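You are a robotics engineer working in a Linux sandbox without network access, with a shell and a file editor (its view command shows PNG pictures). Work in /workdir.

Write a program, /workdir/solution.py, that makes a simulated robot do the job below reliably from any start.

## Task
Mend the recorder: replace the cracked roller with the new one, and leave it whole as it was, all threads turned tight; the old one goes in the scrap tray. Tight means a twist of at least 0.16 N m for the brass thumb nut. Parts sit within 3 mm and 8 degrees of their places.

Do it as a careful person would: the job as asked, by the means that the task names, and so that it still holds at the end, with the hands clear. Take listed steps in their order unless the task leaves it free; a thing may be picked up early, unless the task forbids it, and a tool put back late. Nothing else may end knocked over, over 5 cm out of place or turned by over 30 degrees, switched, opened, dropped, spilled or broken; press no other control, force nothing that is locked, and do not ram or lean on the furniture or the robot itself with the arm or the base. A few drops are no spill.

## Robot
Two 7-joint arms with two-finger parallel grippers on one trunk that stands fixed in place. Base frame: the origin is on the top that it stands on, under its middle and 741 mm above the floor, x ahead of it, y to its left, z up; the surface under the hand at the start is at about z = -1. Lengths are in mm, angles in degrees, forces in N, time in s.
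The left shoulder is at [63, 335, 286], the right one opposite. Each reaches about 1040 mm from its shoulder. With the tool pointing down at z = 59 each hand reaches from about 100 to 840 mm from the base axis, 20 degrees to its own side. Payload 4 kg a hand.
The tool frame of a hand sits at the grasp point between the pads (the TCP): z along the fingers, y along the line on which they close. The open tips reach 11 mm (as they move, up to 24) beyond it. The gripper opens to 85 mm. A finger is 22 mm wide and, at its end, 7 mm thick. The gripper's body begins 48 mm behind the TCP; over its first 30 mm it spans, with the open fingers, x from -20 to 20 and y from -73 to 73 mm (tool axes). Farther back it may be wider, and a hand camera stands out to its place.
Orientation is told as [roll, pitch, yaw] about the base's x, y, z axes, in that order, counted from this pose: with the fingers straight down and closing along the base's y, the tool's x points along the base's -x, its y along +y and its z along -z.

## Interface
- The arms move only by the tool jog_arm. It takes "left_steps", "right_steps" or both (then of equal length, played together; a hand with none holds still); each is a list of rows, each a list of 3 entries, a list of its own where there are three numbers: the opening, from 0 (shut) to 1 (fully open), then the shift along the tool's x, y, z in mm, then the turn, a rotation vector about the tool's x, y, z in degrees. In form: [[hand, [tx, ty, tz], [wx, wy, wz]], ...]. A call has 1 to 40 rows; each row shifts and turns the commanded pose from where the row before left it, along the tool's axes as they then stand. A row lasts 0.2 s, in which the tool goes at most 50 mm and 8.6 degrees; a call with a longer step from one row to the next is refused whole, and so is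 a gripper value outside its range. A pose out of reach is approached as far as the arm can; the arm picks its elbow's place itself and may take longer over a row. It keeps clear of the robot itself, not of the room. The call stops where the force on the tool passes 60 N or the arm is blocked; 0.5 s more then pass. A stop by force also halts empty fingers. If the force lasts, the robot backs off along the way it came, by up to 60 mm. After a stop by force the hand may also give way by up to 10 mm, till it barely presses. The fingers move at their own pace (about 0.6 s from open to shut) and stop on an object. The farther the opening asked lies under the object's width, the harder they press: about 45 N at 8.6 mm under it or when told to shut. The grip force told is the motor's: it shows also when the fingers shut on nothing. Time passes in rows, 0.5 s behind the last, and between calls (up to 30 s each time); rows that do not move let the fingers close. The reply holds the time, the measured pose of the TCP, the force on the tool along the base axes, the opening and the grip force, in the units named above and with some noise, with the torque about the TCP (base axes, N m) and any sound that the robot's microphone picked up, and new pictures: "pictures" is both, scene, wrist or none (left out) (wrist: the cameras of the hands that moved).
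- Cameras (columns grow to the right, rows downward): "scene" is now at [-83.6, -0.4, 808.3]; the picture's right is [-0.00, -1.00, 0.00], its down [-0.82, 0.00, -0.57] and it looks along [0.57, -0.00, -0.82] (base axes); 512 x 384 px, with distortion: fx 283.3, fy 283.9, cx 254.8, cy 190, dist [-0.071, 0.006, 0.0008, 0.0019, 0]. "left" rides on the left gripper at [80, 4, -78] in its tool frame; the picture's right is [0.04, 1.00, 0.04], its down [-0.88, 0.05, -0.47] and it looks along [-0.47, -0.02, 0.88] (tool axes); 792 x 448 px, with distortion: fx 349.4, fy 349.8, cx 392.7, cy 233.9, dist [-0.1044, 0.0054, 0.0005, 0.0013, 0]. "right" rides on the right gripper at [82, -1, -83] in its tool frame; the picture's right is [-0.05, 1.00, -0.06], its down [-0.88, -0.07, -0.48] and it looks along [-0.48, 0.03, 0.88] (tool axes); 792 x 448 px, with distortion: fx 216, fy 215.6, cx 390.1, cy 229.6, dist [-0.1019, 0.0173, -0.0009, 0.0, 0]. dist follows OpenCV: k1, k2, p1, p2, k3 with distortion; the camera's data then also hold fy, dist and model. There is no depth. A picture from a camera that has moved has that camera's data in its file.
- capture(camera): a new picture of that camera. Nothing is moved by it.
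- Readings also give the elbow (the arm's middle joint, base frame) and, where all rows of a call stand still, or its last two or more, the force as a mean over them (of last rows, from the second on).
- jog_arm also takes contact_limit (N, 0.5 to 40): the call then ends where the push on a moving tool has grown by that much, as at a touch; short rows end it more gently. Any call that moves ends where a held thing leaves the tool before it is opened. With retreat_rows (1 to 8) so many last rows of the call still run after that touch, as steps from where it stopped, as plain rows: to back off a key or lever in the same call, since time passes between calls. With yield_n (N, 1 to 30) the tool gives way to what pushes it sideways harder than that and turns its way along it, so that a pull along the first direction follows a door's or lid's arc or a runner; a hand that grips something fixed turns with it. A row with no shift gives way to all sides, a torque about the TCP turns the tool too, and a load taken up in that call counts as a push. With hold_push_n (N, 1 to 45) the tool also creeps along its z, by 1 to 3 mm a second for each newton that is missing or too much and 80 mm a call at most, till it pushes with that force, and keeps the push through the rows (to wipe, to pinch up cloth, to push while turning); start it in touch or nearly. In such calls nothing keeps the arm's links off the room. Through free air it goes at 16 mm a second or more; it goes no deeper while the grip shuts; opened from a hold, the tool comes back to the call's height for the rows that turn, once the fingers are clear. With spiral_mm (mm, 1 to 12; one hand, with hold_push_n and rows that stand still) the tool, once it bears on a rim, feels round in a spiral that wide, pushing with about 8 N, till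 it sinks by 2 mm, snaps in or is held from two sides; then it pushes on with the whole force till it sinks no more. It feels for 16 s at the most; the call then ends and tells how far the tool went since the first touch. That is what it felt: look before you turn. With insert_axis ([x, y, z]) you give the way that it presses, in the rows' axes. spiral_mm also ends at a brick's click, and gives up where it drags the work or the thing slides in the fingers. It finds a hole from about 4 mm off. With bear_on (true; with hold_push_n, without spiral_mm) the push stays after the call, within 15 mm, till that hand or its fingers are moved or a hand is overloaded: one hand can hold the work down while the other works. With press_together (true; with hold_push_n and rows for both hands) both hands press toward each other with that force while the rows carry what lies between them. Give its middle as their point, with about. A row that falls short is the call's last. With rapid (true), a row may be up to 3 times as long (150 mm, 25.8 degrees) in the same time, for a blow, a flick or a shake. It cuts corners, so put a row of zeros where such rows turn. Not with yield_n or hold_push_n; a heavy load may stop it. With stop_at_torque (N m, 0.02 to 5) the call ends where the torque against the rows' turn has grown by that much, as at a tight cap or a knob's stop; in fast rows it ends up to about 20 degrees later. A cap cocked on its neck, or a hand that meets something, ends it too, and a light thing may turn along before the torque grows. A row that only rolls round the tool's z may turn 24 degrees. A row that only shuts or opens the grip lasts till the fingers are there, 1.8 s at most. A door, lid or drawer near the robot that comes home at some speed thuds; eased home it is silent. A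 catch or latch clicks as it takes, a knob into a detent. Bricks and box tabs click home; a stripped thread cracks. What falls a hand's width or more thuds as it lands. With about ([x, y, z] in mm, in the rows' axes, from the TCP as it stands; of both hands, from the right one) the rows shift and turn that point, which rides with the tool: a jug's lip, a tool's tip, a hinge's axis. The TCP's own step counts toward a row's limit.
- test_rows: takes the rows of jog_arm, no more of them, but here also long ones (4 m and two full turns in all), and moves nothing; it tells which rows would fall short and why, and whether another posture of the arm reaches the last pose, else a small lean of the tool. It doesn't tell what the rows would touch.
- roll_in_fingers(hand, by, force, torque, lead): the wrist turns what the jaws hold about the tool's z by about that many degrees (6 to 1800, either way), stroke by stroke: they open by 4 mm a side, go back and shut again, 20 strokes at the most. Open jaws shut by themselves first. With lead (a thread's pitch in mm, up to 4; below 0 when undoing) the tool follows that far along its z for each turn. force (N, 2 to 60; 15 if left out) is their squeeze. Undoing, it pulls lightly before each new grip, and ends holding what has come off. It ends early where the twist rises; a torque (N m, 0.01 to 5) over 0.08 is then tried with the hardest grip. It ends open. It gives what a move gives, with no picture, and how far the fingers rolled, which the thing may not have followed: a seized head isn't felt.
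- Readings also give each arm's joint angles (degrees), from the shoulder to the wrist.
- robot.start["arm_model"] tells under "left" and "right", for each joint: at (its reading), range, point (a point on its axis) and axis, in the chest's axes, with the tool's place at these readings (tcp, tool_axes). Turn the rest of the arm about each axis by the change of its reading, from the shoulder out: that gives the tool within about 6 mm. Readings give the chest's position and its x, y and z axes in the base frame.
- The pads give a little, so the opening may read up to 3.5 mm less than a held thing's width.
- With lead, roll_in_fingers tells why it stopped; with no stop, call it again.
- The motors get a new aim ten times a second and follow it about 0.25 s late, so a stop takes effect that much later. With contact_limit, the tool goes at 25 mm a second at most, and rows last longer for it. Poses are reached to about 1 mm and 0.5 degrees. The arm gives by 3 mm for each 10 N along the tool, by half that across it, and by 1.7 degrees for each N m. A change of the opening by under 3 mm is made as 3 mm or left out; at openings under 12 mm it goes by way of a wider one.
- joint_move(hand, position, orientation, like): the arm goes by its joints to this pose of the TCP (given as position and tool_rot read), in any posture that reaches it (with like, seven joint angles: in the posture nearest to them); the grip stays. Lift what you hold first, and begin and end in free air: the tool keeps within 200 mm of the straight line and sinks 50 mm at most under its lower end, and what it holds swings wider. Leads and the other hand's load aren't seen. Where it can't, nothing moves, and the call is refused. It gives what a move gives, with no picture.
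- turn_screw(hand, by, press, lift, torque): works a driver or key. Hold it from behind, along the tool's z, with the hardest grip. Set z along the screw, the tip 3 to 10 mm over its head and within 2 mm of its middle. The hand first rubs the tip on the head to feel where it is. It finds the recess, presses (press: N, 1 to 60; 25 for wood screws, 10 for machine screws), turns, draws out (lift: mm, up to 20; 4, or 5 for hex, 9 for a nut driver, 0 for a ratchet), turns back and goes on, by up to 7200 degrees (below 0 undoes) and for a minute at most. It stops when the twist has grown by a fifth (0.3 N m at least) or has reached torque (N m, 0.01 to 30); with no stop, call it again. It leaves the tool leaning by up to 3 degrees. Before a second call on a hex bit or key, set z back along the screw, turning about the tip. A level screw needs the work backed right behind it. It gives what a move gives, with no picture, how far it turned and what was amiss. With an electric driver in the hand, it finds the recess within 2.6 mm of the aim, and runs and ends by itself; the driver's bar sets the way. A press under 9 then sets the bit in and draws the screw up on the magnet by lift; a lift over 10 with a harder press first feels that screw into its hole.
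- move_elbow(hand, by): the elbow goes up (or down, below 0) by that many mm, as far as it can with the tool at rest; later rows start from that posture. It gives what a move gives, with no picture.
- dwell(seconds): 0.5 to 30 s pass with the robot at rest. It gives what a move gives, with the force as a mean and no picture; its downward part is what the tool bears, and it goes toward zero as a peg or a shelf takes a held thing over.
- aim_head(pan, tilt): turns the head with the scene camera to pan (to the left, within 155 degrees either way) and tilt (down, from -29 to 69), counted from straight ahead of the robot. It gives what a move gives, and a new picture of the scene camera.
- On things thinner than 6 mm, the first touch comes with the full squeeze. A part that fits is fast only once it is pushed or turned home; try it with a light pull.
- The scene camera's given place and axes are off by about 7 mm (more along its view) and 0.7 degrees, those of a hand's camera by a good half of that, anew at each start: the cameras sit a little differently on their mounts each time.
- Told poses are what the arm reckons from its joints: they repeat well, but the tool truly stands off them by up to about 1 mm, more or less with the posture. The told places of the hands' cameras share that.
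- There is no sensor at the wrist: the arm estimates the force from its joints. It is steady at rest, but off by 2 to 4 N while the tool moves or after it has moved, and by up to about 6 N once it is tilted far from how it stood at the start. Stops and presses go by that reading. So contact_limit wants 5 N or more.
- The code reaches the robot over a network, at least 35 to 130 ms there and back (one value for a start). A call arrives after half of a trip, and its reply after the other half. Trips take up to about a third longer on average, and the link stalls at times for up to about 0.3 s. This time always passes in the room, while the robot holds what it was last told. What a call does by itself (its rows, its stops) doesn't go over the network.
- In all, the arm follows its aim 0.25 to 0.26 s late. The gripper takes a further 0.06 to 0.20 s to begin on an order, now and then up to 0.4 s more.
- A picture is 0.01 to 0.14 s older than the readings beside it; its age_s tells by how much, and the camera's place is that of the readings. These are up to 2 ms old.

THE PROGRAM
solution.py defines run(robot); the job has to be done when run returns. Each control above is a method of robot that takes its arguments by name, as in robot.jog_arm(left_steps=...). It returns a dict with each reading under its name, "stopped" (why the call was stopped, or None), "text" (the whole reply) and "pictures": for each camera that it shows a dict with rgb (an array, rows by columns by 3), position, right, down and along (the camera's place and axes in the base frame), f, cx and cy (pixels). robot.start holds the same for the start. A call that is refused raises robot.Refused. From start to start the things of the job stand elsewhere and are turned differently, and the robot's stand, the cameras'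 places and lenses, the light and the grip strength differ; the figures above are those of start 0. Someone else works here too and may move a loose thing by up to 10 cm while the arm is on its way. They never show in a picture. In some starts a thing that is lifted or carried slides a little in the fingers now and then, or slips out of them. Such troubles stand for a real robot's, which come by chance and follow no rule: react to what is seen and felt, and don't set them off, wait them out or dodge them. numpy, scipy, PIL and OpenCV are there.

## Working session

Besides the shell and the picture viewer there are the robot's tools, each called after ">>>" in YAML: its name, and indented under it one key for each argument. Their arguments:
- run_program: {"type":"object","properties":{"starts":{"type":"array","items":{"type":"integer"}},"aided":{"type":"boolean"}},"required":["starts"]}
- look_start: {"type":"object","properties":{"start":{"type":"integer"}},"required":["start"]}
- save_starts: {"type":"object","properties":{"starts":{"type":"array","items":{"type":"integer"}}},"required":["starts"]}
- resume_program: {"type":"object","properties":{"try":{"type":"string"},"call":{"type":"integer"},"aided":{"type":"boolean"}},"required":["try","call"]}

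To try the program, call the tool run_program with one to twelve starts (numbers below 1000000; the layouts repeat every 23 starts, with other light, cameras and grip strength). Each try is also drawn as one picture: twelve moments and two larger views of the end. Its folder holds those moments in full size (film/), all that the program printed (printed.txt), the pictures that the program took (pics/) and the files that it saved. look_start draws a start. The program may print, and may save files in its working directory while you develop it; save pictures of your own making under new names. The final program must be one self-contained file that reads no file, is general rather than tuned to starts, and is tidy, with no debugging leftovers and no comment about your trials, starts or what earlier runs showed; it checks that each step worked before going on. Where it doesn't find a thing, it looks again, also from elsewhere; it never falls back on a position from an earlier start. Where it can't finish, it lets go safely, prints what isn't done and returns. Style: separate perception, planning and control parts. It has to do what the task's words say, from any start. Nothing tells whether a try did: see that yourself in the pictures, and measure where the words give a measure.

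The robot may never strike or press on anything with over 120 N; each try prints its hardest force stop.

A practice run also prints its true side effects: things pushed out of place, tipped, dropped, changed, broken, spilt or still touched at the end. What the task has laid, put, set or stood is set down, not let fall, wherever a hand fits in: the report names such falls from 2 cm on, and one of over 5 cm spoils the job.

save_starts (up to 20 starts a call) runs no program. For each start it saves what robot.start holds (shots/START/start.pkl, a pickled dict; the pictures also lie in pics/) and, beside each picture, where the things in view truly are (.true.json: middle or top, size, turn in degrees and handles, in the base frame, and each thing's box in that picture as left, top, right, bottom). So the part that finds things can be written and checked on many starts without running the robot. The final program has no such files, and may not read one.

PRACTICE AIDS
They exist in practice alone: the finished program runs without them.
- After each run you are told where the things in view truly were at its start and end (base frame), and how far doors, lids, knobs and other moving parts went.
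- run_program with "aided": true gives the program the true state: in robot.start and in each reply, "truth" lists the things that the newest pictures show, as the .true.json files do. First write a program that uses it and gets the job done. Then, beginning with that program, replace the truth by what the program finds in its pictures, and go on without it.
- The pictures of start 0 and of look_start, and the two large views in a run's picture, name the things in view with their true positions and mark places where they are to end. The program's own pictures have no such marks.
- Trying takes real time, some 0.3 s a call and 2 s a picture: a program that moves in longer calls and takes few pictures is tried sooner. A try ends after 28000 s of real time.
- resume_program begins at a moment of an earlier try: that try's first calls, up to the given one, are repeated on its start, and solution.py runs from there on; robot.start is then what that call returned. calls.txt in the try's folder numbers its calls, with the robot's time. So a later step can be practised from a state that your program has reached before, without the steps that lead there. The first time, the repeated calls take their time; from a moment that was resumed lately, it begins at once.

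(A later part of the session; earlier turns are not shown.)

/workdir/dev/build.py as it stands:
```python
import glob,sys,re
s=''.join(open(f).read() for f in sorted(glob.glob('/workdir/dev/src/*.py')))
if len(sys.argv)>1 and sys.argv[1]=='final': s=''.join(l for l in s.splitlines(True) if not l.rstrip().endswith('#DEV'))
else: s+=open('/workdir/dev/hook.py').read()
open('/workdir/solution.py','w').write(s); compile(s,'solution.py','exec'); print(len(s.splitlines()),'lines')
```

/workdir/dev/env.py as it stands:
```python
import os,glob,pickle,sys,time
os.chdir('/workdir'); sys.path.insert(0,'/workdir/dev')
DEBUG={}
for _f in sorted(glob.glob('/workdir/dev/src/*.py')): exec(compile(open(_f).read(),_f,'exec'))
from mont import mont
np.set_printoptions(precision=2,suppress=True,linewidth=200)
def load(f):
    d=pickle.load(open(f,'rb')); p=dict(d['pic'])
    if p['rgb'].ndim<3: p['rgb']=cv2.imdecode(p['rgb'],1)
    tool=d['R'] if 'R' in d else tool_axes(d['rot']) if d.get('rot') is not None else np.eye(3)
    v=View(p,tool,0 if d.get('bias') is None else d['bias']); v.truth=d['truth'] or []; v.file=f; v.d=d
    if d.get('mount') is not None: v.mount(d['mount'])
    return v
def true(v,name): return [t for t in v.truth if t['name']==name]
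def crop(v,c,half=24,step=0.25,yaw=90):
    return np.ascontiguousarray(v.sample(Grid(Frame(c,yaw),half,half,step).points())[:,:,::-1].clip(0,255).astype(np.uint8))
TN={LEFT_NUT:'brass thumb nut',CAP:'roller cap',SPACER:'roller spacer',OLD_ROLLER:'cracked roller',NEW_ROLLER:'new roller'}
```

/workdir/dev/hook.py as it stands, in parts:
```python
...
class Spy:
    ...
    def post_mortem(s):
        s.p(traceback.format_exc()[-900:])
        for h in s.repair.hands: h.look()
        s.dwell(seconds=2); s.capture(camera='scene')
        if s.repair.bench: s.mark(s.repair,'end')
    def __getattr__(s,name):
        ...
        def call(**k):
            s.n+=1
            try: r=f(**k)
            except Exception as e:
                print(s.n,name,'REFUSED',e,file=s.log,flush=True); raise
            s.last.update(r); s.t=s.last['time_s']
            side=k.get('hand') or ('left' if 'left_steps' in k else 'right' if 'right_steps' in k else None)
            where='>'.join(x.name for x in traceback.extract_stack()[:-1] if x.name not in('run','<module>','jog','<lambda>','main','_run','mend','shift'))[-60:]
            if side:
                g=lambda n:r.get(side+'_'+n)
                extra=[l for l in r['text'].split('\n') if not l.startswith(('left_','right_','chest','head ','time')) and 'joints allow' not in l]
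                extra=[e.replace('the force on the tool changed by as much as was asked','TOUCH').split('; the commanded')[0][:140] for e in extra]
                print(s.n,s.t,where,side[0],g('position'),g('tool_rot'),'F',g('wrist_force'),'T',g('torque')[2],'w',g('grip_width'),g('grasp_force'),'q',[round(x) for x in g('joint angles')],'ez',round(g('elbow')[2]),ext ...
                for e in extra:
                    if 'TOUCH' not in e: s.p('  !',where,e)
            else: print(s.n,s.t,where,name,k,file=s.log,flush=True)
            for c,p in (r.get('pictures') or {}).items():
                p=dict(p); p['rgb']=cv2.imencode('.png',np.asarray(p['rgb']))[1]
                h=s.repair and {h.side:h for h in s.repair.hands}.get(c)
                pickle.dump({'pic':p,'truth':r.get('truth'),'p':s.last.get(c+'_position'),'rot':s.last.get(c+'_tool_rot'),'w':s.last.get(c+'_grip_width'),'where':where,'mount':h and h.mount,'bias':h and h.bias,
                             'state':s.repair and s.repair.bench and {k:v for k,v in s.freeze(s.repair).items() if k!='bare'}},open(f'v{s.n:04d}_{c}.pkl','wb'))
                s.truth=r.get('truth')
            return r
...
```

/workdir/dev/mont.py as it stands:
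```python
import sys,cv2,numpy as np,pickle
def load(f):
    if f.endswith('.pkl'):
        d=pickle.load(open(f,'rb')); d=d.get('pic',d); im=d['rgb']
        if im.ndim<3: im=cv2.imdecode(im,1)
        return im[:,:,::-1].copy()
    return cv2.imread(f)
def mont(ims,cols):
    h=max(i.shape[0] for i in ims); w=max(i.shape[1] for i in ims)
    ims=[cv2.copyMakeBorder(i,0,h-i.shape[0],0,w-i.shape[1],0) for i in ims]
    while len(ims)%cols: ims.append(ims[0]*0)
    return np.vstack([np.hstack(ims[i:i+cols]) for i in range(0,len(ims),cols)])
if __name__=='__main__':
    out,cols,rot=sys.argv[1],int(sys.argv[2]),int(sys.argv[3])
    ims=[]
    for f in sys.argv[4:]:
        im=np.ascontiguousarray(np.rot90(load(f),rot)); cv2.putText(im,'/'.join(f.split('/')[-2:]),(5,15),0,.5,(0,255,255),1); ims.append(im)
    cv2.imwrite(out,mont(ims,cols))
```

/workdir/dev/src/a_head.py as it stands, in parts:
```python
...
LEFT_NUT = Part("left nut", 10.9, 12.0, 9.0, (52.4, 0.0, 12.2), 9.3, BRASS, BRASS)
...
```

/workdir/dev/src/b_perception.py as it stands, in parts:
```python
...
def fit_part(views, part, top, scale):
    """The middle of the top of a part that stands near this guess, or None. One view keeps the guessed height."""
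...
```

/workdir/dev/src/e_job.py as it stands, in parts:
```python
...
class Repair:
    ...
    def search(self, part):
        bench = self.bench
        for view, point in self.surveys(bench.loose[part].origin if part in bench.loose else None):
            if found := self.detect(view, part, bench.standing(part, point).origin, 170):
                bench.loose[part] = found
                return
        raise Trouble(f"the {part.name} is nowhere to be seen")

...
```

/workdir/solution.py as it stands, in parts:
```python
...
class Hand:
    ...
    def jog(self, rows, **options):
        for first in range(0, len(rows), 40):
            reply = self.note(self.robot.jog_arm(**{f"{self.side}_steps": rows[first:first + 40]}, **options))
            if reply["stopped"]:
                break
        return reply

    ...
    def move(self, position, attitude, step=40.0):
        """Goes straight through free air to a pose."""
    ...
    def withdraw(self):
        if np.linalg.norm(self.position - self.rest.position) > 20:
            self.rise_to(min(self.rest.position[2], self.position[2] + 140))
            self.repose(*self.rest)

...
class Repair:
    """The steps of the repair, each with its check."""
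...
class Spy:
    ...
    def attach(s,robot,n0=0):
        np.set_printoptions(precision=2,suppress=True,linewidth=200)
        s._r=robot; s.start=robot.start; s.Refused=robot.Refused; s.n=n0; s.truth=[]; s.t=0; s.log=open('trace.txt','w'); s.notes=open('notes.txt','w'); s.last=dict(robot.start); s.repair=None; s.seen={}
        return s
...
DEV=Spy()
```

```bash
cd /workdir && cat > dev/notes.sh <<'E'
#!/bin/bash
sed -e 's/array(//g; s/np.float64(//g; s/)//g; s/  */ /g; s/\[ /[/g; s/ \]/]/g' "$@"
E
chmod +x dev/notes.sh; dev/notes.sh runs/028_start1/notes.txt | cut -c1-210 | head -120
```

```text
33 54 recorder [549.99 172.31 114.4] 85.48 0.999 ([550., 172., 115.], 86.0 [492.0, 177.0, 64.0] [0.35 -0.73 7.04 0.47 0.04 0.07] 9
35 56 slabs None [] None
48 76 right [550.12 171.95 114.4] 85.5 0.999 ([550., 172., 115.], 86.0 [492.0, 177.0, 64.0] [-0.7 2.44 1.1 0.19 -0.06 -0.09] 5
50 80 slabs ([527.29, -150.8], 30.0 ([527.0, -148.0, 16.0], -150.0 [-236.92 -11.09]
50 80 == left nut
62 96 picked left nut l w 22.4 ([0.29, -0.18, 20.9], 0
67 107 nut 0 z 142.5 F [-1.5 0.6 3.8] T -0.09 ez 538.0 q [71.3 -99.5]
72 120 nut 1 z 143.1 F [0.3 1.1 1.9] T -0.16 ez 523.0 q [75.5 -97.3]
77 132 nut 2 z 143.3 F [0.7 0.6 3.] T 0.0 ez 528.1 q [73.8 -98.1]
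82 144 nut 3 z 144.2 F [2.7 0.1 0.2] T -0.02 ez 530.1 q [73.9 -98.1]
87 157 nut 4 z 145.6 F [-1.2 0.7 2.2] T 0.04 ez 531.0 q [73.7 -98.1]
92 169 nut 5 z 146.4 F [-2.8 -0.7 2.9] T 0.03 ez 533.0 q [73.2 -98.2]
97 181 nut 6 z 146.8 F [1.2 -1.7 2.8] T 0.12 ez 540.1 q [71.4 -99.8]
102 193 nut 7 z 147.6 F [1.2 3.2 0.7] T 0.03 ez 535.1 q [73. -99.]
109 208 nut 8 z 147.1 F [-1. -0.7 3.] T 0.03 ez 518.0 q [77.4 -96.6]
114 218 over the mat left nut l w 21.6 ([0.38, 0.34, 20.], 0
121 227 set down left nut [0.19 0.66 -0.89]
127 237 follow left [549.6 172.11 114.4] 85.42 0.999 ([550., 172., 115.], 85.0 [492.0, 177.0, 64.0] [-0.39 -0.2 0.]
127 237 == right nut
140 250 picked right nut l w 22.4 ([0.45, -0.14, 20.8], 0
145 262 nut 0 z 142.4 F [-1.4 -0.2 4.2] T -0.04 ez 532.9 q [68.3 -102.]
150 274 nut 1 z 143.3 F [1.8 1.5 0.3] T 0.05 ez 529.1 q [69.8 -101.9]
155 287 nut 2 z 144.1 F [1.4 -1.2 1.9] T -0.01 ez 528.9 q [69.5 -101.6]
160 299 nut 3 z 145.0 F [0.1 -0.4 2.] T 0.1 ez 531.1 q [69.1 -102.2]
165 311 nut 4 z 145.5 F [1.3 0. 2.] T -0.05 ez 530.0 q [69.3 -102.5]
170 324 nut 5 z 145.8 F [0. 0.1 2.7] T -0.09 ez 536.9 q [67.4 -103.2]
175 336 nut 6 z 147.3 F [-0.8 1. 2.7] T 0.01 ez 528.0 q [70.6 -101.7]
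180 348 nut 7 z 147.6 F [0.5 0.5 1.] T -0.08 ez 527.8 q [70.6 -101.5]
187 363 nut 8 z 147.9 F [0.7 -1.5 2.] T 0.07 ez 536.1 q [68.6 -103.1]
192 372 over the mat right nut l w 22.0 ([0. , -0.26, 20.9], 0
199 380 set down right nut [-0.31 0.53 -0.39]
205 390 follow left [549.59 171.99 114.4] 85.42 0.999 ([550., 172., 115.], 85.0 [492.0, 177.0, 64.0] [-0.01 -0.12 0.]
218 406 picked cover l w 44.9 ([-0.18, 0.33, 22.3], 0
223 414 over the mat cover l w 44.9 ([0.11, -0.12, 22.1], 0
229 423 set down cover [0.51 -0.27 -14.46]
230 424 ! _run_module_as_main>_run_code>set_down>let_go>grip heard: thud
234 430 follow left [549.32 171.76 114.4] 85.42 0.999 ([751., 257., -707.], 87.0 [492.0, 177.0, 64.0] [-0.27 -0.23 0.]
234 430 seated cap ([0.39, 1.17, 0.39], 0
234 430 == pull cap
256 465 hold cap [-0.57 0.26 2.31]
278 487 ! _run_module_as_main>_run_code>pull_cap>bear heard: pop
278 487 pull cap True left [2.48 -1.63 20.]
284 495 pulled cap l w 18.5 ([-4.61, -0.27, 18.87], 0
286 500 ! _run_module_as_main>_run_code>pull_cap>set_elbow left hand out of reach, approached as far as the arm can: row 1
289 504 over the mat cap l w 18.5 ([-4.53, -0.45, 19.07], 0
293 510 set down cap [-0.01 0.54 -0.05]
299 523 follow left [549.23 172.25 114.4] 85.48 0.999 ([751., 257., -707.], 87.0 [492.0, 177.0, 64.0] [-0.09 0.49 0.]
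314 538 picked spacer l w 14.7 ([-0.18, 0.18, 22.1], 0
319 546 over the mat spacer l w 14.7 ([0.79, 0.23, 22.51], 1
325 554 set down spacer [0.42 -0.09 -0.47]
330 560 follow left [549.35 172.13 114.4] 85.42 0.999 ([751., 257., -707.], 87.0 [492.0, 177.0, 64.0] [0.12 -0.12 0.]
330 560 == old
344 576 picked cracked roller l w 22.4 ([0.57, -0.51, 20.], 1
348 582 slabs ([527.57, -149.68], 30.0 ([527.0, -148.0, 16.0], -150.0 [-236.7 -10.2]
351 585 over the mat cracked roller l w 22.4 ([0.91, -0.37, 20.3], 1
358 594 set down cracked roller [-0.17 -0.42 0.14]
360 597 == new
364 605 slabs ([528.39, -150.9], 30.0 ([527.0, -149.0, 16.0], -150.0 [-236.7 -10.2]
373 617 found new roller one [-0.53 0.41] two ([-1.02, 0.49, -1.78], -1.8 0 [0.03 -0.22 0.02] [0.05 -0.13 -0.27] 0.18 1.0 -1.78
387 633 picked new roller l w 22.0 ([0.04, -0.45, 20.8], 0
395 641 over the post new roller l w 22.0 ([0.66, -0.39, 20.6], 0
397 648 put on new roller True [0.06 -0.01 0.26]
402 652 follow left [549.34 172.01 114.4] 85.42 0.999 ([751., 257., -707.], 87.0 [492.0, 177.0, 64.0] [-0.01 -0.12 0.]
402 652 seated new roller ([0.37, -0.08, 0.08], 0
408 659 found spacer one [0.21 -0.23] two ([0.02, -0.17, -0.31], -0.6 0 [0.4 -0.07 -0.02] [-0.12 -0.02 0.] 0.06 1.0 -0.62
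419 669 picked spacer l w 14.7 ([-0.04, 0.28, 22.6], 0
427 679 over the post spacer l w 14.7 ([0.37, 0.62, 23.2], 0
429 682 put on spacer True [-0.03 -0.68 13.27]
430 686 ! _run_module_as_main>_run_code>fit>put_on the left tool went since the first touch: [0.9, 1.2, -13.1]
430 686 ! _run_module_as_main>_run_code>fit>put_on stopped in row 5 (left hand: it sank and bears again, or is held from two sides
432 689 spiral spacer True [0.77 0.72 0.47]
437 694 follow left [549.46 171.89 114.4] 85.35 0.999 ([751., 257., -707.], 87.0 [492.0, 177.0, 64.0] [0.12 -0.12 0.]
437 694 seated spacer ([0.23, 1.04, 0.59], 0
443 701 found cap one [0.25 -0.11] two ([-0.62, -0.26, -2.12], -2.0 0 [0.33 -0.26 -0.46] [-0.09 0.17 -0.01] 0.12 1.0 -0.03
454 712 picked cap l w 18.5 ([0.65, -0.01, 19.8], 0
458 718 over the mat cap l w 18.5 ([0.23, 0.42, 19.8], 0
465 727 set down cap [0.59 -0.55 -1.8]
472 734 found cap one [0.28 -0.11] two ([-1.4 , -0.27, -3.95], -3.8 0 [0.37 -0.24 -0.46] [-0.1 0.17 -0.02] 0.13 1.0 0.0
482 744 picked cap l w 18.5 ([0.93, 0.2 , 19.], 0
486 748 over the mat cap l w 18.5 ([0.63, 0.08, 19.8], 0
493 757 set down cap [0.19 -0.55 -3.74]
500 763 found cap one [1.06 -0.15] two ([0.49, -0.19, -1.68], -1.6 0 [0.45 -0.29 -0.45] [-0.11 0.22 -0.02] 0.09 1.0 -0.0
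512 775 picked cap l w 18.7 ([-0.5 , -0.31, 21.9], 0
520 783 over the post cap l w 18.7 ([-0.02, -0.08, 21.7], 0
523 788 put on cap True [0.53 0.54 0.58]
536 801 ! _run_module_as_main>_run_code>press_cap>bear heard: snap
536 801 press cap True [-0.3 0.9 39.6]
542 807 follow left [549.58 171.86 114.4] 85.42 0.999 ([751., 257., -707.], 87.0 [492.0, 176.0, 64.0] [0.12 -0.03 0.]
542 807 seated cap ([0.13, 1.06, 0.39], 0
545 812 not at its place cover
548 816 slabs ([528.39, -150.9], 30.0 [] [-236.45 -10.45]
552 824 slabs ([528.62, -151.17], 30.0 ([528.0, -149.0, 16.0], -150.0 [-236.45 -10.45]
556 832 slabs ([528.48, -149.88], 30.0 ([528.0, -149.0, 16.0], -150.0 [-236.45 -10.45]
558 835 slabs ([528.48, -149.88], 30.0 ([528.0, -149.0, 16.0], -150.0 [-236.45 -10.45]
560 838 slabs ([528.48, -149.88], 30.0 [] [-236.45 -10.45]
562 841 slabs ([528.48, -149.88], 30.0 [] [-236.45 -10.45]
566 849 slabs ([527.44, -148.61], 30.0 ([528.0, -149.0, 16.0], -150.0 [-236.45 -10.45]
570 856 slabs ([527.44, -148.61], 30.0 [] [-236.45 -10.45]
572 860 slabs ([527.44, -148.61], 30.0 ([528.0, -149.0, 16.0], -150.0 [-236.45 -10.45]
572 860 Traceback (most recent call last:
 File "solution.py", line 1213, in run
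 repair.mend(
 ~~~~~~~~~~~^^
 File "solution.py", line 1197, in mend
 self.fit(COVER
 ~~~~~~~~^^^^^^^
 File "solution.py", line 1122, in fit
 hand = self.put_on(part
 File "solution.py", line 1099, in put_on
 hand = self.fetch(part, bench.seat(part.origin
 File "solution.py", line 980, in fetch
 if self.take_loose(hand, part:
 ~~~~~~~~~~~~~~~^^^^^^^^^^^^
 File "solution.py", line 899, in take_loose
 self.search(part
 ~~~~~~~~~~~^^^^^^
 File "solution.py", line 881, in search
 raise Trouble(f"the {part.name} is nowhere to be seen"
<run_path>.Trouble: the cover is nowhere to be seen
```

View /workdir/runs/028_start1/film.png

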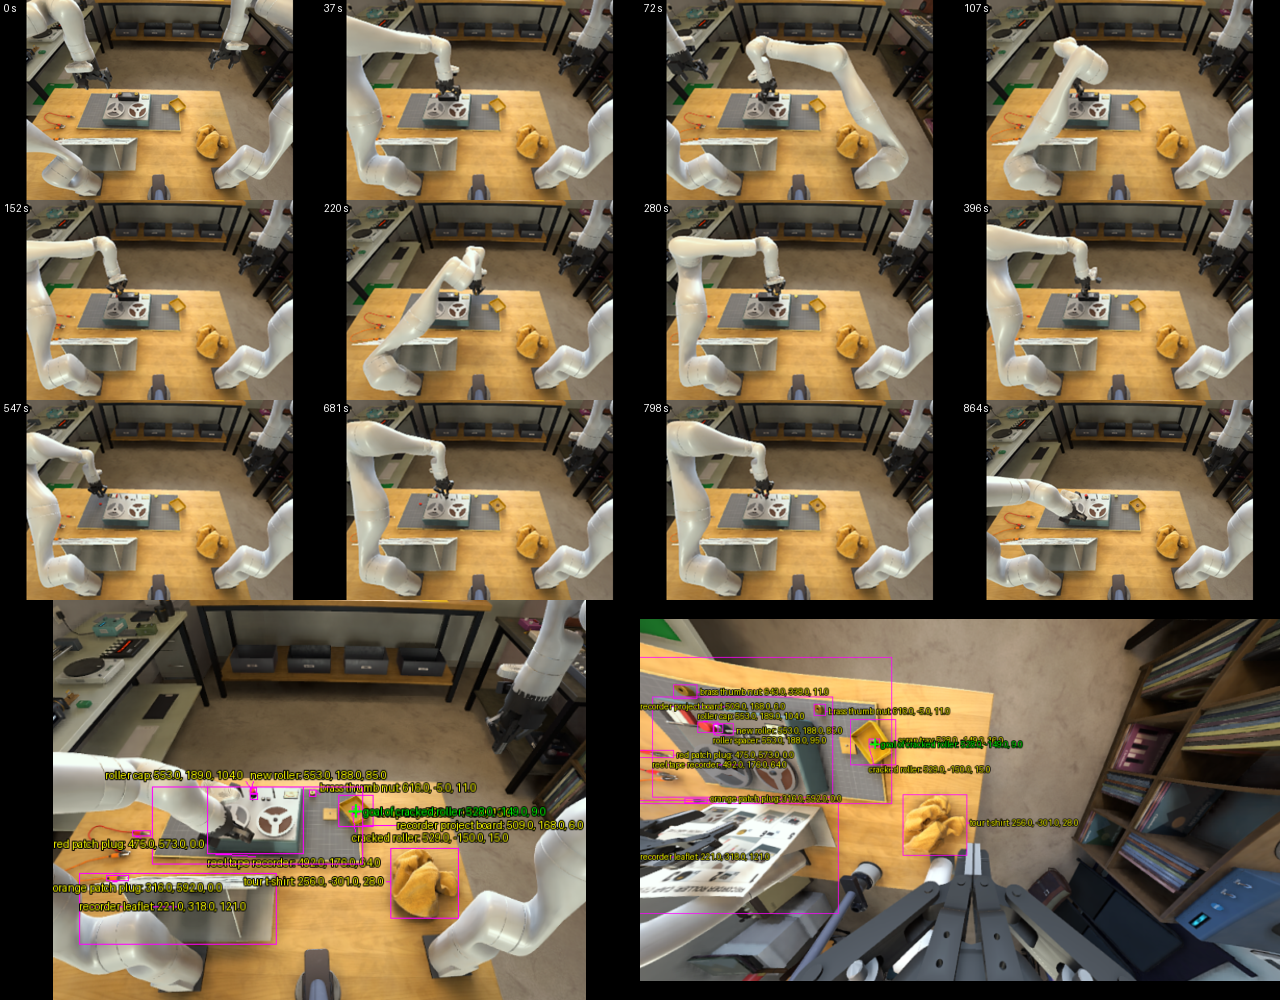

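```bash
cd /workdir && sed -i "s/'main','_run','mend','shift'/'main','_run','mend','shift','_run_module_as_main','_run_code'/; s/s.p(traceback.format_exc()\[-900:\])/s.p('FAILED',[x.name for x in traceback.extract_tb(__import__('sys').exc_info()[2])])/" dev/hook.py; for s in 0 16; do dev/notes.sh runs/028_start$s/notes.txt | sed 's/_run_module_as_main>_run_code>//' | grep -vE " nut [0-9] z|over the mat|^ |slabs" | sed -E 's/(follow \w+).* (\[[^[]*\])$/\1 \2/' | cut -c1-170 | sed -n '8,62p'; done
```

```text
135 246 picked right nut l w 22.4 ([-0.4 , -0.51, 21.2], 0
183 371 set down right nut [0.94 -0.27 -0.92]
189 382 follow left [0.4 -0.18 0.]
200 397 picked cover l w 45.1 ([0.46, 0.51, 22.2], 0
212 414 set down cover [0.7 0.22 -0.04]
216 420 follow left [-0.37 -0.06 0.]
216 420 seated cap ([-0.75, 0.12, 0.29], 0
216 420 == pull cap
238 456 hold cap [0.71 0.5 1.57]
257 475 ! pull_cap>bear heard: pop
257 475 pull cap True left [1.95 -0.63 15.]
263 483 pulled cap l w 18.5 ([-5.1 , -0.07, 19.65], 0
265 488 ! pull_cap>set_elbow left hand out of reach, approached as far as the arm can: row 1
275 501 set down cap [0.31 0.2 0.04]
281 514 follow left [0.42 -0.31 0.]
295 528 picked spacer l w 14.8 ([0.36, -0.04, 21.6], 2
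307 544 set down spacer [-0.05 -0.36 -0.97]
312 550 follow left [0.12 0.03 0.]
312 550 == old
327 572 picked cracked roller r w 22.4 ([-0.22, -0.01, 20.6], 0
341 591 set down cracked roller [1.11 0.38 -0.35]
343 593 == new
353 604 found new roller one [0.9 -0.2] two ([0.89, -0.01, -0.05], -0.2 0 [-0.39 -0.26 -0.11] [-0.01 0.1 0.06] 0.17 0.83 -1.72
365 617 picked new roller r w 22.4 ([0.38, 0.14, 21.3], 0
373 628 over the post new roller r w 22.4 ([-0.3 , 0.27, 21.8], 0
375 632 put on new roller True [0.04 0.69 23.55]
376 638 ! fit>put_on the right tool went since the first touch: [-0.7, -0.1, -23.6]
376 638 ! fit>put_on stopped in row 5 (right hand: it sank and bears again, or is held from two sides
378 640 spiral new roller True [-0.56 0.49 0.05]
383 646 follow right [-0.18 0.46 0.]
383 646 seated new roller ([-0.13, -0.07, -0.05], 0
390 656 found spacer one [0.12 0.44] two ([-0.05, 0.4 , -1.17], -0.7 0 [0.01 0.08 0.04] [-0.11 0.01 0.01] 0.04 1.0 -1.08
403 669 picked spacer l w 14.3 ([0.27, 0.4 , 21.3], 0
411 678 over the post spacer l w 14.3 ([-0.8 , -0.08, 21.9], 0
413 682 put on spacer True [0.27 -0.47 13.27]
414 686 ! fit>put_on the left tool went since the first touch: [-0.2, 0.9, -12.8]
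414 686 ! fit>put_on stopped in row 5 (left hand: it sank and bears again, or is held from two sides
416 689 spiral spacer True [-0.03 0.33 0.47]
421 694 follow left [-0.03 -0.74 0.]
421 694 seated spacer ([-0.11, 0.67, 0.47], 0
427 700 found cap one [0.42 0.32] two ([0.1 , 0.33, -0.83], -0.9 0 [-0.18 -0.17 0.07] [-0.06 0.12 0.1] 0.06 1.0 -0.15
440 714 picked cap l w 18.5 ([-0.61, 0.73, 22.7], 0
448 723 over the post cap l w 18.5 ([-0.6 , 0.08, 23.], 0
451 728 put on cap True [0.39 0.77 4.19]
452 736 ! press_cap>put_on the left tool went since the first touch: [-0.8, 0.4, -3.4]
452 736 ! press_cap>put_on stopped in row 5 (left hand: it sank and bears again, or is held from two sides
454 739 spiral cap True [-0.11 1.37 0.69]
467 753 ! press_cap>bear heard: snap
467 753 press cap True [-0.1 0.8 31.7]
473 759 follow left [-0.12 -0.03 0.]
473 759 seated cap ([0.03, 0.71, 0.29], 0
478 766 found cover one [-0.04 0.2] two ([-0.04, 0.2 , 0.34], -0.0 0
487 777 picked cover l w 44.8 ([0.21, 0.22, 22.2], 0
494 785 over the post cover l w 44.8 ([0.37, 0.36, 22.3], 0
496 795 put on cover True [-0.06 -0. 0.24]
137 253 picked right nut l w 23.7 ([0.68, -0.09, 20.2], 0
189 380 set down right nut [0.1 0.17 -0.12]
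195 392 follow left [-0.03 -0.5 0.]
208 410 picked cover l w 47.6 ([-0.93, -0.07, 22.4], 0
220 428 set down cover [0.6 -0.91 -0.02]
226 437 follow left [0.26 0.24 0.]
226 437 seated cap ([-0.77, 1.25, -0.16], 0
226 437 == pull cap
248 476 hold cap [-0.26 -0.28 1.84]
263 493 ! pull_cap>bear heard: pop
263 493 pull cap True right [0.13 0.58 7.5]
269 502 pulled cap r w 19.6 ([-3.94, 0.13, 21.46], 0
271 508 ! pull_cap>set_elbow right hand out of reach, approached as far as the arm can: row 1
281 522 set down cap [-0.03 -0.48 -0.58]
287 536 follow left [-0.24 0.14 0.]
299 550 picked spacer l w 15.6 ([1.26, -0.68, 22.41], 0
311 567 set down spacer [0.35 0.46 -0.09]
317 575 follow left [0.12 -0.11 0.]
317 575 == old
333 599 picked cracked roller r w 23.7 ([0.42, 0.14, 20.1], 0
346 618 set down cracked roller [0.23 0.1 -0.34]
348 621 == new
356 630 found new roller one [0.28 -1.44] two ([0.43, -2.29, -4.2], 2.7 16 [-0.31 -0.08 0.06] [0.41 0.04 -0.13] 0.19 0.94 -2.74
366 642 picked new roller r w 24.1 ([-2.75, 0.13, 20.8], 16
377 659 set down new roller [-0.09 0.36 2.72]
384 666 found new roller one [0.32 -0.27] two ([0.01, -0.25, -0.62], -0.7 0 [-0.23 -0.13 0.01] [-0.13 0.03 -0.21] 0.12 1.0 -1.52
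393 676 picked new roller r w 23.7 ([0. , 0.07, 21.4], 0
401 685 over the post new roller r w 23.7 ([0.3 , -0.25, 20.9], 0
403 689 put on new roller True [0.53 0.16 25.04]
404 697 ! fit>put_on the right tool went since the first touch: [-1.0, -1.6, 0.0]
404 697 ! fit>put_on stopped in row 5 (right hand: it sank and bears again, or is held from two sides
406 700 spiral new roller True [-0.97 -0.74 -0.06]
412 707 follow right [-0.48 -1.77 0.]
412 707 seated new roller ([-0.28, 1.01, 0.56], 0
419 718 found spacer one [0.18 -0.49] two ([0.09, -0.36, -0.44], -0.6 0 [0.46 -0.04 -0.1] [-0.07 -0. -0.02] 0.05 1.0 -0.76
430 730 picked spacer l w 15.6 ([-0.2 , -0.15, 22.5], 0
438 739 over the post spacer l w 15.6 ([-0.41, -0.4 , 22.4], 0
440 743 put on spacer True [0.92 -0.59 13.79]
441 747 ! fit>put_on the left tool went since the first touch: [-0.8, 1.7, -15.7]
441 747 ! fit>put_on stopped in row 5 (left hand: it sank and bears again, or is held from two sides
443 751 spiral spacer True [0.22 1.01 -1.81]
449 757 follow left [-0.27 -0.36 0.]
449 757 seated spacer ([-0. , 1.37, 0.63], 0
458 771 found cap one [0.11 -0.17] two ([-0.28, -0.28, -1.45], -1.4 0 [0.09 -0.57 -0.16] [-0.05 0.06 -0.02] 0.12 1.0 -0.18
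468 781 picked cap r w 19.6 ([0.37, -0.51, 21.], 0
474 790 over the post cap r w 19.6 ([0.17, -0.07, 21.3], 0
476 794 put on cap True [0.39 0.8 0.15]
484 803 ! press_cap>bear heard: snap
484 803 press cap True [-0.9 0.2 19.3]
491 816 follow left [0.12 -0.12 0.]
491 816 seated cap ([-0.14, 1.49, -0.16], 0
498 826 found cover one [-0.14 -0.41] two ([-0.14, -0.41, -0.08], 0.0 0
511 841 picked cover l w 47.6 ([-0.69, 0.27, 22.5], 0
519 851 over the post cover l w 47.6 ([-0.94, 0.06, 22.1], 0
521 861 put on cover True [0.07 -0.23 4.72]
```

```bash
cd /workdir && dev/notes.sh runs/028_start16/notes.txt | sed 's/_run_module_as_main>_run_code>//' | awk '$1>=521' | cut -c1-190 | head -14; dev/notes.sh runs/028_start0/notes.txt | awk '$1>=497' | cut -c1-190 | head -4; grep -E "^(519|52[0-9]|53[0-4]) " runs/028_start16/trace.txt | sed 's/[a-z_>]*>put_on//' | cut -c1-200; cat > tmp/t7.py <<'E'
exec(open('/workdir/dev/env.py').read())
ims=[]
for d,a in (('runs/028_start0',500),('runs/028_start16',540)):
    F=[f for f in sorted(glob.glob(d+'/v*_left.pkl')) if int(f.split('/v')[1][:4])>a]
    n=0
    for f in F:
        v=load(f)
        if 'take_loose' not in v.d['where']: continue
        c=np.array(v.d['state']['loose']['left nut'][0]); ims.append(crop(v,c,26,0.15)); n+=1
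        print(f,fit_part([v],LEFT_NUT,c,v.d['state']['recorder'][2]),*DEBUG['part'])
        if n==2: break
for k in (441,443,470,472):
    v=load(f'runs/028_start1/v{k:04d}_left.pkl'); c=np.array(v.d['state']['loose']['cap'][0]); ims.append(crop(v,c,26,0.15))
cv2.imwrite('tmp/m.png',mont(ims,4))
E
python tmp/t7.py
```

```text
521 861 put on cover True [0.07 -0.23 4.72]
522 870 ! fit>put_on the left tool went since the first touch: [-6.9, 0.2, -0.1]
522 870 ! fit>put_on stopped in row 5 (left hand: it sank and bears again, or is held from two sides
524 872 spiral cover True [-6.33 -0.33 4.52]
529 880 over the mat cover l w 47.6 ([-0.85, 0.01, 27.5], 0
536 890 set down cover [0.3 -0.61 4.7]
542 898 follow left [533.47 -46.85 124.3] 85.44 1.058 ([645., 152., 50.], 86.0 [472.0, -42.0, 71.0] [-5.47 -1.28 0.]
544 900 follow left [533.33 -46.98 124.3] 85.5 1.058 ([645., 152., 50.], 86.0 [472.0, -42.0, 71.0] [-0.14 -0.13 0.]
551 909 found cover one [-0.09 -0.99] two ([-0.09, -0.99, -0.08], 0.0 0
564 924 picked cover l w 47.6 ([-0.1 , 0.05, 23.6], 0
571 931 over the post cover l w 47.6 ([-0.25, 0.12, 22.9], 0
573 942 put on cover True [0.27 -0.82 -0.38]
577 948 follow left [533.22 -46.83 124.3] 85.44 1.058 ([534., -47., 124.], 85.0 [472.0, -42.0, 71.0] [-0.11 0.15 0.]
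577 948 seated cover ([0.78, -0.17, -0.3], 0
500 801 follow left [579.06 -17.1 119.5] 97.29 0.998 ([579., -18., 120.], 97.0 [521.0, -24.0, 70.0] [0. 0. 0.]
500 801 seated cover ([-0.06, -0.9 , 0.5], 0
500 801 == left nut
508 812 found left nut one [0.1 0.21] two False 0 [-0.4 -0.14 -0.23] [0.08 -0.02 -0.21] 0.37 1.0 -1.36
519 851.3 >held>snap>look capture {'camera': 'left'}
520 859.6 >feel_to l [538.8, -45.5, 130.6] [0.0, 0.0, 86.4] F [-0.5, 1.8, 0.9] T 0.04 w 47.6 26.2 q [22, 55, -39, 62, 32, 72, 36] ez 531 ['stopped in row 37 (left hand): TOUCH']
521 861.2 >feel_to l [539.0, -45.8, 130.6] [0.0, 0.0, 86.4] F [0.1, 1.6, 0.7] T 0.08 w 47.6 26.3 q [22, 55, -39, 62, 32, 72, 36] ez 531 ['stopped in row 5 (left hand): TOUCH']
522 869.5  l [532.1, -45.5, 130.4] [0.0, 0.3, 85.7] F [-1.3, 3.6, 2.6] T -0.1 w 47.6 26.0 q [22, 54, -38, 64, 32, 71, 37] ez 536 ['the left tool went since the first touch: [-6.9, 0.2, -0.1]', 'stoppe
523 871.0 >feel_to l [532.3, -45.6, 130.4] [0.0, 0.3, 85.7] F [-1.6, 2.6, 1.7] T -0.12 w 47.6 25.9 q [22, 54, -38, 64, 32, 71, 37] ez 536 ['stopped in row 4 (left hand): TOUCH']
524 872.5 >feel_to l [532.6, -45.9, 130.4] [0.0, 0.3, 85.7] F [-0.7, 3.1, 1.3] T -0.14 w 47.6 26.2 q [22, 54, -38, 64, 32, 71, 37] ez 536 ['stopped in row 4 (left hand): TOUCH']
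525 875.9 >rise_to l [532.6, -45.4, 181.0] [0.0, 0.3, 85.7] F [0.7, 1.7, -0.8] T -0.15 w 47.6 26.2 q [22, 51, -39, 60, 30, 78, 39] ez 553 
526 876.8 >park>set_down>travel>rise_to l [532.2, -45.0, 190.1] [0.0, 0.3, 85.7] F [0.4, 2.1, 0.0] T -0.14 w 47.6 26.0 q [22, 51, -39, 59, 30, 79, 39] ez 556 
527 878.8 >park>set_down>travel>move l [645.5, 151.3, 190.0] [0.0, 0.0, 86.6] F [-0.6, 2.3, -0.3] T -0.17 w 47.6 26.9 q [2, 52, -40, 56, 31, 81, 60] ez 547 
528 880.3 >park>set_down>travel>move l [645.0, 152.1, 76.5] [0.1, -0.1, 86.1] F [-0.3, 1.8, 0.1] T -0.14 w 47.6 26.7 q [1, 59, -36, 65, 34, 67, 57] ez 508 
529 880.3 >park>set_down>held>snap>look capture {'camera': 'left'}
530 881.5 >park>set_down>settle>move l [645.7, 150.8, 75.9] [0.2, -0.1, 86.1] F [-0.6, 2.4, -0.7] T -0.05 w 47.6 25.9 q [1, 59, -36, 64, 34, 67, 57] ez 507 
531 882.5 >park>set_down>settle>move l [644.6, 152.1, 76.8] [-0.3, -0.1, 86.6] F [-0.3, 2.7, -0.7] T -0.01 w 47.6 26.6 q [1, 58, -36, 66, 34, 66, 56] ez 511 
532 883.6 >park>set_down>settle>move l [645.8, 151.8, 76.3] [0.2, 0.4, 86.6] F [0.0, 2.8, -1.6] T 0.0 w 47.6 26.4 q [1, 59, -36, 64, 33, 67, 57] ez 507 
533 884.6 >park>set_down>settle>move l [644.8, 151.7, 76.9] [-0.3, -0.1, 86.1] F [-0.3, 2.4, -0.8] T -0.03 w 47.6 26.0 q [1, 58, -36, 65, 34, 66, 57] ez 511 
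534 886.3 >park>set_down>feel_to l [645.0, 151.4, 56.2] [-0.3, 0.1, 86.0] F [-0.3, 2.3, 1.1] T 0.07 w 47.6 26.0 q [1, 60, -36, 66, 34, 64, 56] ez 501 
runs/028_start0/v0504_left.pkl [639.1  165.21  22.  ] [0.19 0.09 0.16] [-0.   -0.03 -0.17] 0.04 1.0 -1.96
runs/028_start0/v0508_left.pkl None [-0.39 -0.14 -0.25] [ 0.07 -0.01 -0.18] 0.35 1.0 -1.31
runs/028_start16/v0549_left.pkl [517.08 201.07  20.92] [ 0.2   0.04 -0.88] [ 0.09 -0.05 -0.17] 0.12 1.0 -1.56
runs/028_start16/v0551_left.pkl [517.22 200.65  20.92] [ 0.24  0.02 -0.91] [ 0.16 -0.1  -0.19] 0.12 1.0 -1.71
```

View /workdir/tmp/m.png

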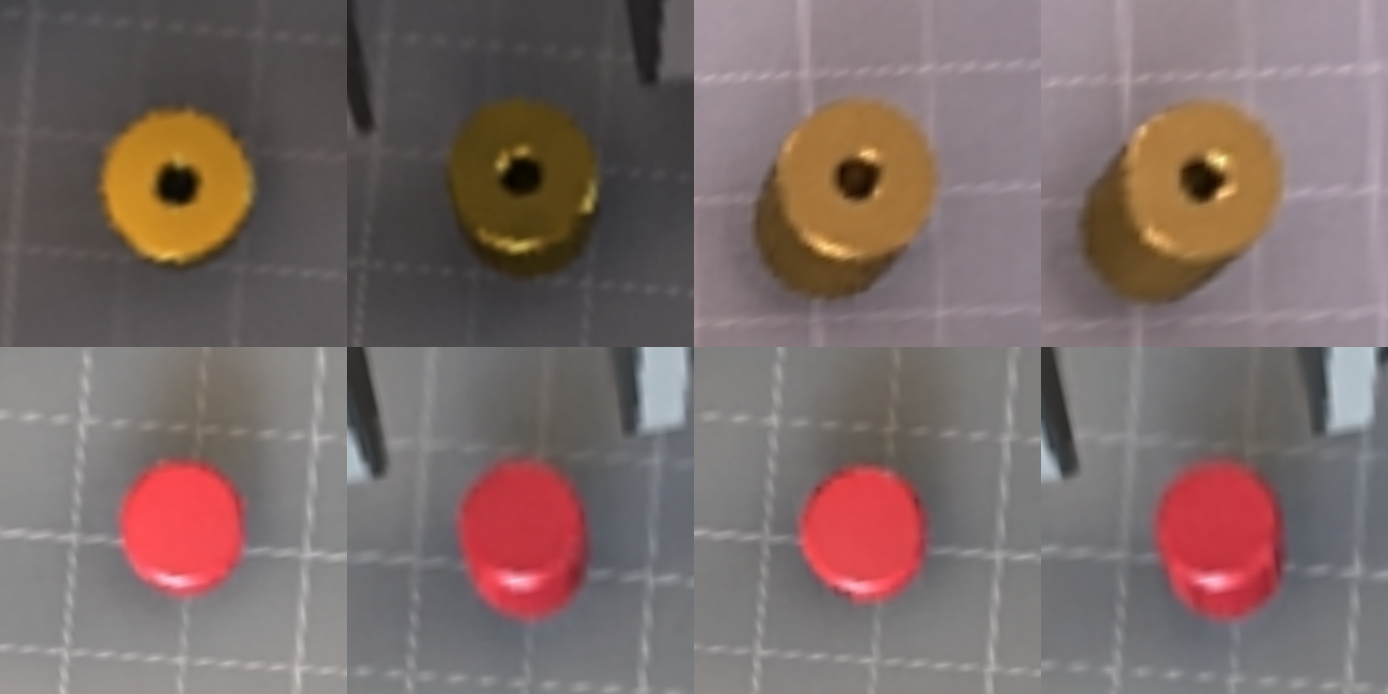

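```bash
cd /workdir && grep -E "^(42[1-9]|43[0-9]|440|50[0-9]|51[0-8]) " runs/028_start16/trace.txt | sed -E 's/ [a-z_>]*>([a-z_]+>[a-z_]+) / \1 /; s/ F \[.*w / w /' | cut -c1-150; grep -n "4[23][0-9]" runs/028_start16/calls.txt | sed -n 1,3p | cut -c1-300
```

```text
421 720.7 travel>move l [469.9, 217.8, 57.8] [0.0, 0.1, 159.6] w 25.6 0.0 q [4, 37, -15, 109, 16, 36, -10] ez 622 
422 721.7 settle>move l [469.8, 217.1, 45.9] [0.0, 0.0, 160.1] w 25.6 0.1 q [5, 39, -15, 110, 16, 34, -10] ez 616 
423 722.8 settle>move l [470.1, 218.2, 47.2] [0.0, 0.1, 160.1] w 25.6 0.2 q [5, 38, -15, 110, 16, 34, -10] ez 616 
424 723.8 settle>move l [471.0, 217.1, 46.3] [0.0, 0.1, 160.1] w 25.6 0.0 q [5, 39, -15, 109, 16, 34, -10] ez 615 
425 724.9 settle>move l [470.1, 218.4, 46.1] [0.1, -0.4, 160.1] w 25.6 0.0 q [5, 39, -15, 109, 16, 35, -10] ez 615 
426 726.3 pick>feel_to l [469.6, 217.9, 34.1] [0.1, -0.5, 160.1] w 25.6 0.1 q [5, 40, -14, 110, 17, 33, -11] ez 608 
427 727.4 settle>move l [470.0, 217.9, 35.5] [0.0, 0.1, 159.6] w 25.6 0.0 q [5, 40, -14, 110, 17, 32, -10] ez 610 
428 728.4 settle>move l [470.1, 217.8, 34.5] [0.0, 0.0, 160.1] w 25.6 0.2 q [6, 40, -14, 110, 17, 32, -11] ez 609 
429 729.7 seize>grip l [470.1, 217.8, 34.5] [0.0, 0.1, 160.1] w 15.6 27.4 q [6, 40, -14, 110, 17, 32, -11] ez 609 
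430 729.7 snap>look capture {'camera': 'left'}
431 731.3 travel>rise_to l [469.9, 217.4, 190.2] [0.0, 0.1, 160.1] w 15.6 27.6 q [0, 24, -21, 100, 10, 57, -5] ez 670 
432 733.6 travel>move l [543.0, -28.5, 188.9] [-0.2, 0.1, -153.4] w 15.6 27.3 q [33, 46, -7, 60, 6, 75, -66] ez 580 
433 734.8 travel>move l [541.8, -27.7, 149.5] [0.1, -0.2, -153.5] w 15.6 27.5 q [32, 47, -8, 64, 6, 69, -67] ez 571 
434 735.8 settle>move l [542.5, -28.3, 143.8] [0.1, -0.2, -153.5] w 15.6 27.6 q [32, 48, -8, 64, 6, 68, -67] ez 569 
435 736.9 settle>move l [542.7, -27.9, 143.8] [0.0, 0.5, -154.0] w 15.6 27.4 q [33, 48, -8, 65, 7, 68, -67] ez 570 
436 737.9 settle>move l [541.9, -27.7, 143.9] [-0.3, 0.1, -153.5] w 15.6 27.6 q [33, 48, -8, 64, 7, 69, -67] ez 569 
437 739.0 settle>move l [542.6, -28.1, 143.4] [0.1, -0.2, -153.5] w 15.6 27.4 q [32, 48, -8, 64, 6, 68, -67] ez 569 
438 739.0 snap>look capture {'camera': 'left'}
439 741.3 put_on>feel_to l [543.2, -28.8, 139.5] [0.1, -0.2, -153.5] w 8 (left hand): TOUCH']
440 742.9 put_on>feel_to l [543.2, -28.6, 139.5] [0.1, -0.2, -153.5] w 5 (left hand): TOUCH']
500 828.3 travel>move l [644.7, 152.1, 89.0] [0.1, 0.0, 86.9] w 65.7 0.0 q [0, 58, -38, 64, 35, 68, 56] ez 511 
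501 829.4 settle>move l [645.0, 151.1, 76.8] [0.1, 0.0, 86.9] w 65.7 0.0 q [1, 59, -38, 65, 35, 67, 55] ez 506 
502 830.4 settle>move l [645.2, 151.8, 76.8] [-0.4, 0.0, 86.9] w 65.7 0.1 q [0, 59, -38, 65, 35, 66, 55] ez 508 
503 831.5 settle>move l [644.8, 151.4, 76.1] [0.1, 0.0, 86.9] w 65.7 0.0 q [0, 59, -38, 65, 35, 67, 55] ez 505 
504 832.5 settle>move l [644.7, 151.3, 77.3] [0.1, 0.0, 86.9] w 65.7 0.1 q [0, 59, -38, 65, 35, 67, 55] ez 506 
505 835.0 pick>feel_to l [644.6, 151.5, 51.3] [0.1, 0.0, 86.9] w 65.7 0.1 q [1, 61, -37, 66, 36, 64, 55] ez 495 
506 836.0 settle>move l [644.7, 151.2, 51.7] [0.1, 0.0, 86.9] w 65.7 0.0 q [1, 61, -37, 66, 36, 64, 55] ez 495 
507 837.1 settle>move l [645.6, 152.3, 51.7] [0.1, 0.0, 86.9] w 65.7 0.1 q [1, 61, -37, 66, 36, 64, 55] ez 494 
508 838.1 settle>move l [644.1, 151.3, 52.0] [-0.2, 0.0, 87.1] w 65.7 0.0 q [1, 60, -37, 66, 36, 64, 54] ez 496 
509 839.2 settle>move l [645.2, 151.3, 51.4] [-0.2, 0.0, 87.2] w 65.7 0.1 q [1, 61, -37, 66, 36, 64, 54] ez 495 
510 840.9 seize>grip l [645.2, 151.3, 51.5] [-0.1, 0.0, 87.2] w 47.6 26.0 q [1, 61, -37, 66, 36, 64, 54] ez 495 
511 840.9 snap>look capture {'camera': 'left'}
512 842.5 travel>rise_to l [645.5, 151.8, 190.0] [-0.1, 0.0, 87.2] w 47.6 26.5 q [1, 52, -41, 56, 32, 81, 58] ez 545 
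513 845.2 travel>move l [538.5, -45.0, 191.3] [0.0, 0.1, 86.4] w 47.6 26.2 q [22, 52, -40, 57, 31, 80, 38] ez 550 
514 847.1 travel>move l [539.2, -46.2, 187.0] [0.0, 0.1, 86.4] w 47.6 26.0 q [22, 52, -40, 57, 31, 80, 38] ez 547 
515 848.1 settle>move l [538.5, -45.1, 180.9] [0.0, 0.1, 85.9] w 47.6 25.9 q [22, 52, -40, 58, 31, 79, 38] ez 547 
516 849.1 settle>move l [539.4, -45.4, 181.6] [0.0, -0.4, 86.4] w 47.6 26.2 q [22, 52, -40, 57, 32, 80, 38] ez 546 
517 850.3 settle>move l [539.0, -46.0, 181.3] [0.0, 0.1, 86.4] w 47.6 25.8 q [22, 52, -40, 58, 31, 79, 38] ez 546 
518 851.3 settle>move l [539.0, -45.9, 181.1] [0.0, 0.1, 86.4] w 47.6 25.7 q [22, 52, -40, 58, 31, 79, 38] ez 546 
215:215 420.6 s jog_arm
216:216 421.7 s jog_arm
217:217 422.7 s jog_arm
```

```bash
cd /workdir && cat > tmp/t8.py <<'E'
import re,glob,numpy as np
np.set_printoptions(precision=2,suppress=True,linewidth=200)
for f in sorted(glob.glob('runs/028*/trace.txt')):
  for side in 'lr':
    P=[]
    for l in open(f):
        m=re.search(r'(settle>move) %s \[(.*?)\] \[(.*?)\]'%side,l)
        if m: P.append([float(x) for x in (m[2]+','+m[3]).split(',')])
    if len(P)<20: continue
    P=np.array(P); out=[]
    for k in range(6):
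        q=np.arange(0.3,1.5,0.001); R=abs(np.exp(2j*np.pi*P[:,k,None]/q).mean(0)); out.append((q[R.argmax()],R.max()))
    print(f[5:16],side,len(P),np.array(out).T.tolist().__repr__()[:0],np.array(out).T[0],np.array(out).T[1], abs(np.exp(2j*np.pi*P[:,:3]).mean(0)))
E
python tmp/t8.py
```

```text
028_start0/ l 83  [1.32 1.19 0.93 1.5  1.5  1.46] [0.4  0.34 0.41 0.76 0.69 0.61] [0.13 0.22 0.16]
028_start0/ r 20  [0.63 0.99 1.23 1.5  1.5  0.53] [0.59 0.46 0.6  0.82 0.91 0.9 ] [0.24 0.27 0.33]
028_start1/ l 116  [1.17 1.02 1.21 1.5  1.5  1.28] [0.31 0.28 0.23 0.76 0.8  0.49] [0.13 0.05 0.15]
028_start16 l 76  [0.93 0.94 1.28 1.5  1.5  1.28] [0.4  0.3  0.33 0.8  0.76 0.43] [0.09 0.2  0.16]
028_start16 r 46  [0.85 1.19 0.46 1.5  1.5  1.11] [0.37 0.5  0.38 0.69 0.83 0.57] [0.22 0.21 0.07]
```

```bash
cd /workdir && python dev/build.py && cat >> solution.py <<'E'
def run(robot):
    robot=DEV.attach(robot); rep=Repair(robot); L=rep.hands[0]; P=DEV.p
    L.withdraw(); L.move(np.array([560,0,260.]),(0,0,210))
    def seq(name,rows,n,**k):
        p0,R0=L.position,L.axes; out=[]
        for i in range(n):
            L.jog(rows,**k); out.append(np.r_[R0.T@(L.position-p0),Rotation.from_matrix(R0.T@L.axes).as_rotvec(degrees=True)])
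        P(name); P(np.array(out).T.round(1))
    r=L.row
    seq('x+.2',[r((.2,0,0)),r()],14)
    seq('x-.2',[r((-.2,0,0)),r()],14)
    seq('y+.2',[r((0,.2,0)),r()],14)
    seq('z+.2',[r((0,0,.2)),r()],14)
    seq('rx.1',[r(turn=(.1,0,0)),r()],14)
    seq('out and back +.2',[r((5.2,0,0)),r((-5,0,0)),r()],14)
    seq('x.2 z3',[r((.2,0,3)),r()],14)
    seq('x.2 limit',[r((.2,0,0)),r()],14,contact_limit=20)
    seq('x.2 yield',[r((.2,0,0)),r()],14,yield_n=25)
    seq('x.2 about',[r((.2,0,0)),r()],14,about=[0,0,30])
    seq('x.2 rapid',[r((.2,0,0)),r()],14,rapid=True)
E
```

```text
1288 lines
```

>>> run_program:
  starts: [0]
  aided: true

```text
start 0: the program ran to its end; ended at 169 s after 158 calls; force stops 0; side effects: none; picture: runs/029_start0/film.png
truly, at the start (base frame, mm): new roller middle [497.0, -197.0, 16.0], turned -45.0 degrees; head cover middle [579.0, -16.0, 100.0], turned 97.0 degrees; brass thumb nut middle [586.0, -68.0, 126.0], turned 97.0 degrees; brass thumb nut middle [573.0, 36.0, 126.0], turned 97.0 degrees; reel scrap top [483.0, -296.0, 14.0], turned 156.0 degrees; recorder leaflet middle [209.0, -10.0, 124.0], turned 92.0 degrees; reel tape recorder middle [522.0, -23.0, 70.0], turned 97.0 degrees; scrap tray middle [483.0, -296.0, 21.0], turned 156.0 degrees; tour t-shirt middle [275.0, -465.0, 34.0], its own corners (two of the hem, then the upper outer ends) [[255.0, -403.0, 0.0], [298.0, -457.0, 0.0], [255.0, -569.0, 0.0], [234.0, -485.0, 0.0]], the middle of its top edge [251.0, -478.0, 75.0], 17% lying open; recorder project board middle [535.0, 1.0, 11.0], turned 85.0 degrees
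truly, at the end (base frame, mm): new roller middle [497.0, -197.0, 16.0], turned -45.0 degrees; head cover middle [579.0, -16.0, 100.0], turned 97.0 degrees; brass thumb nut middle [586.0, -68.0, 126.0], turned 97.0 degrees; brass thumb nut middle [573.0, 36.0, 126.0], turned 97.0 degrees; reel scrap top [483.0, -296.0, 14.0], turned 156.0 degrees; reel tape recorder middle [522.0, -23.0, 70.0], turned 97.0 degrees; recorder project board middle [535.0, 1.0, 11.0], turned 85.0 degrees; scrap tray middle [483.0, -296.0, 21.0], turned 156.0 degrees; recorder leaflet middle [209.0, -10.0, 124.0], turned 92.0 degrees; tour t-shirt middle [275.0, -465.0, 34.0], its own corners (two of the hem, then the upper outer ends) [[255.0, -403.0, 0.0], [298.0, -457.0, 0.0], [255.0, -569.0, 0.0], [234.0, -485.0, 0.0]], the middle of its top edge [251.0, -478.0, 75.0], 17% lying open
```

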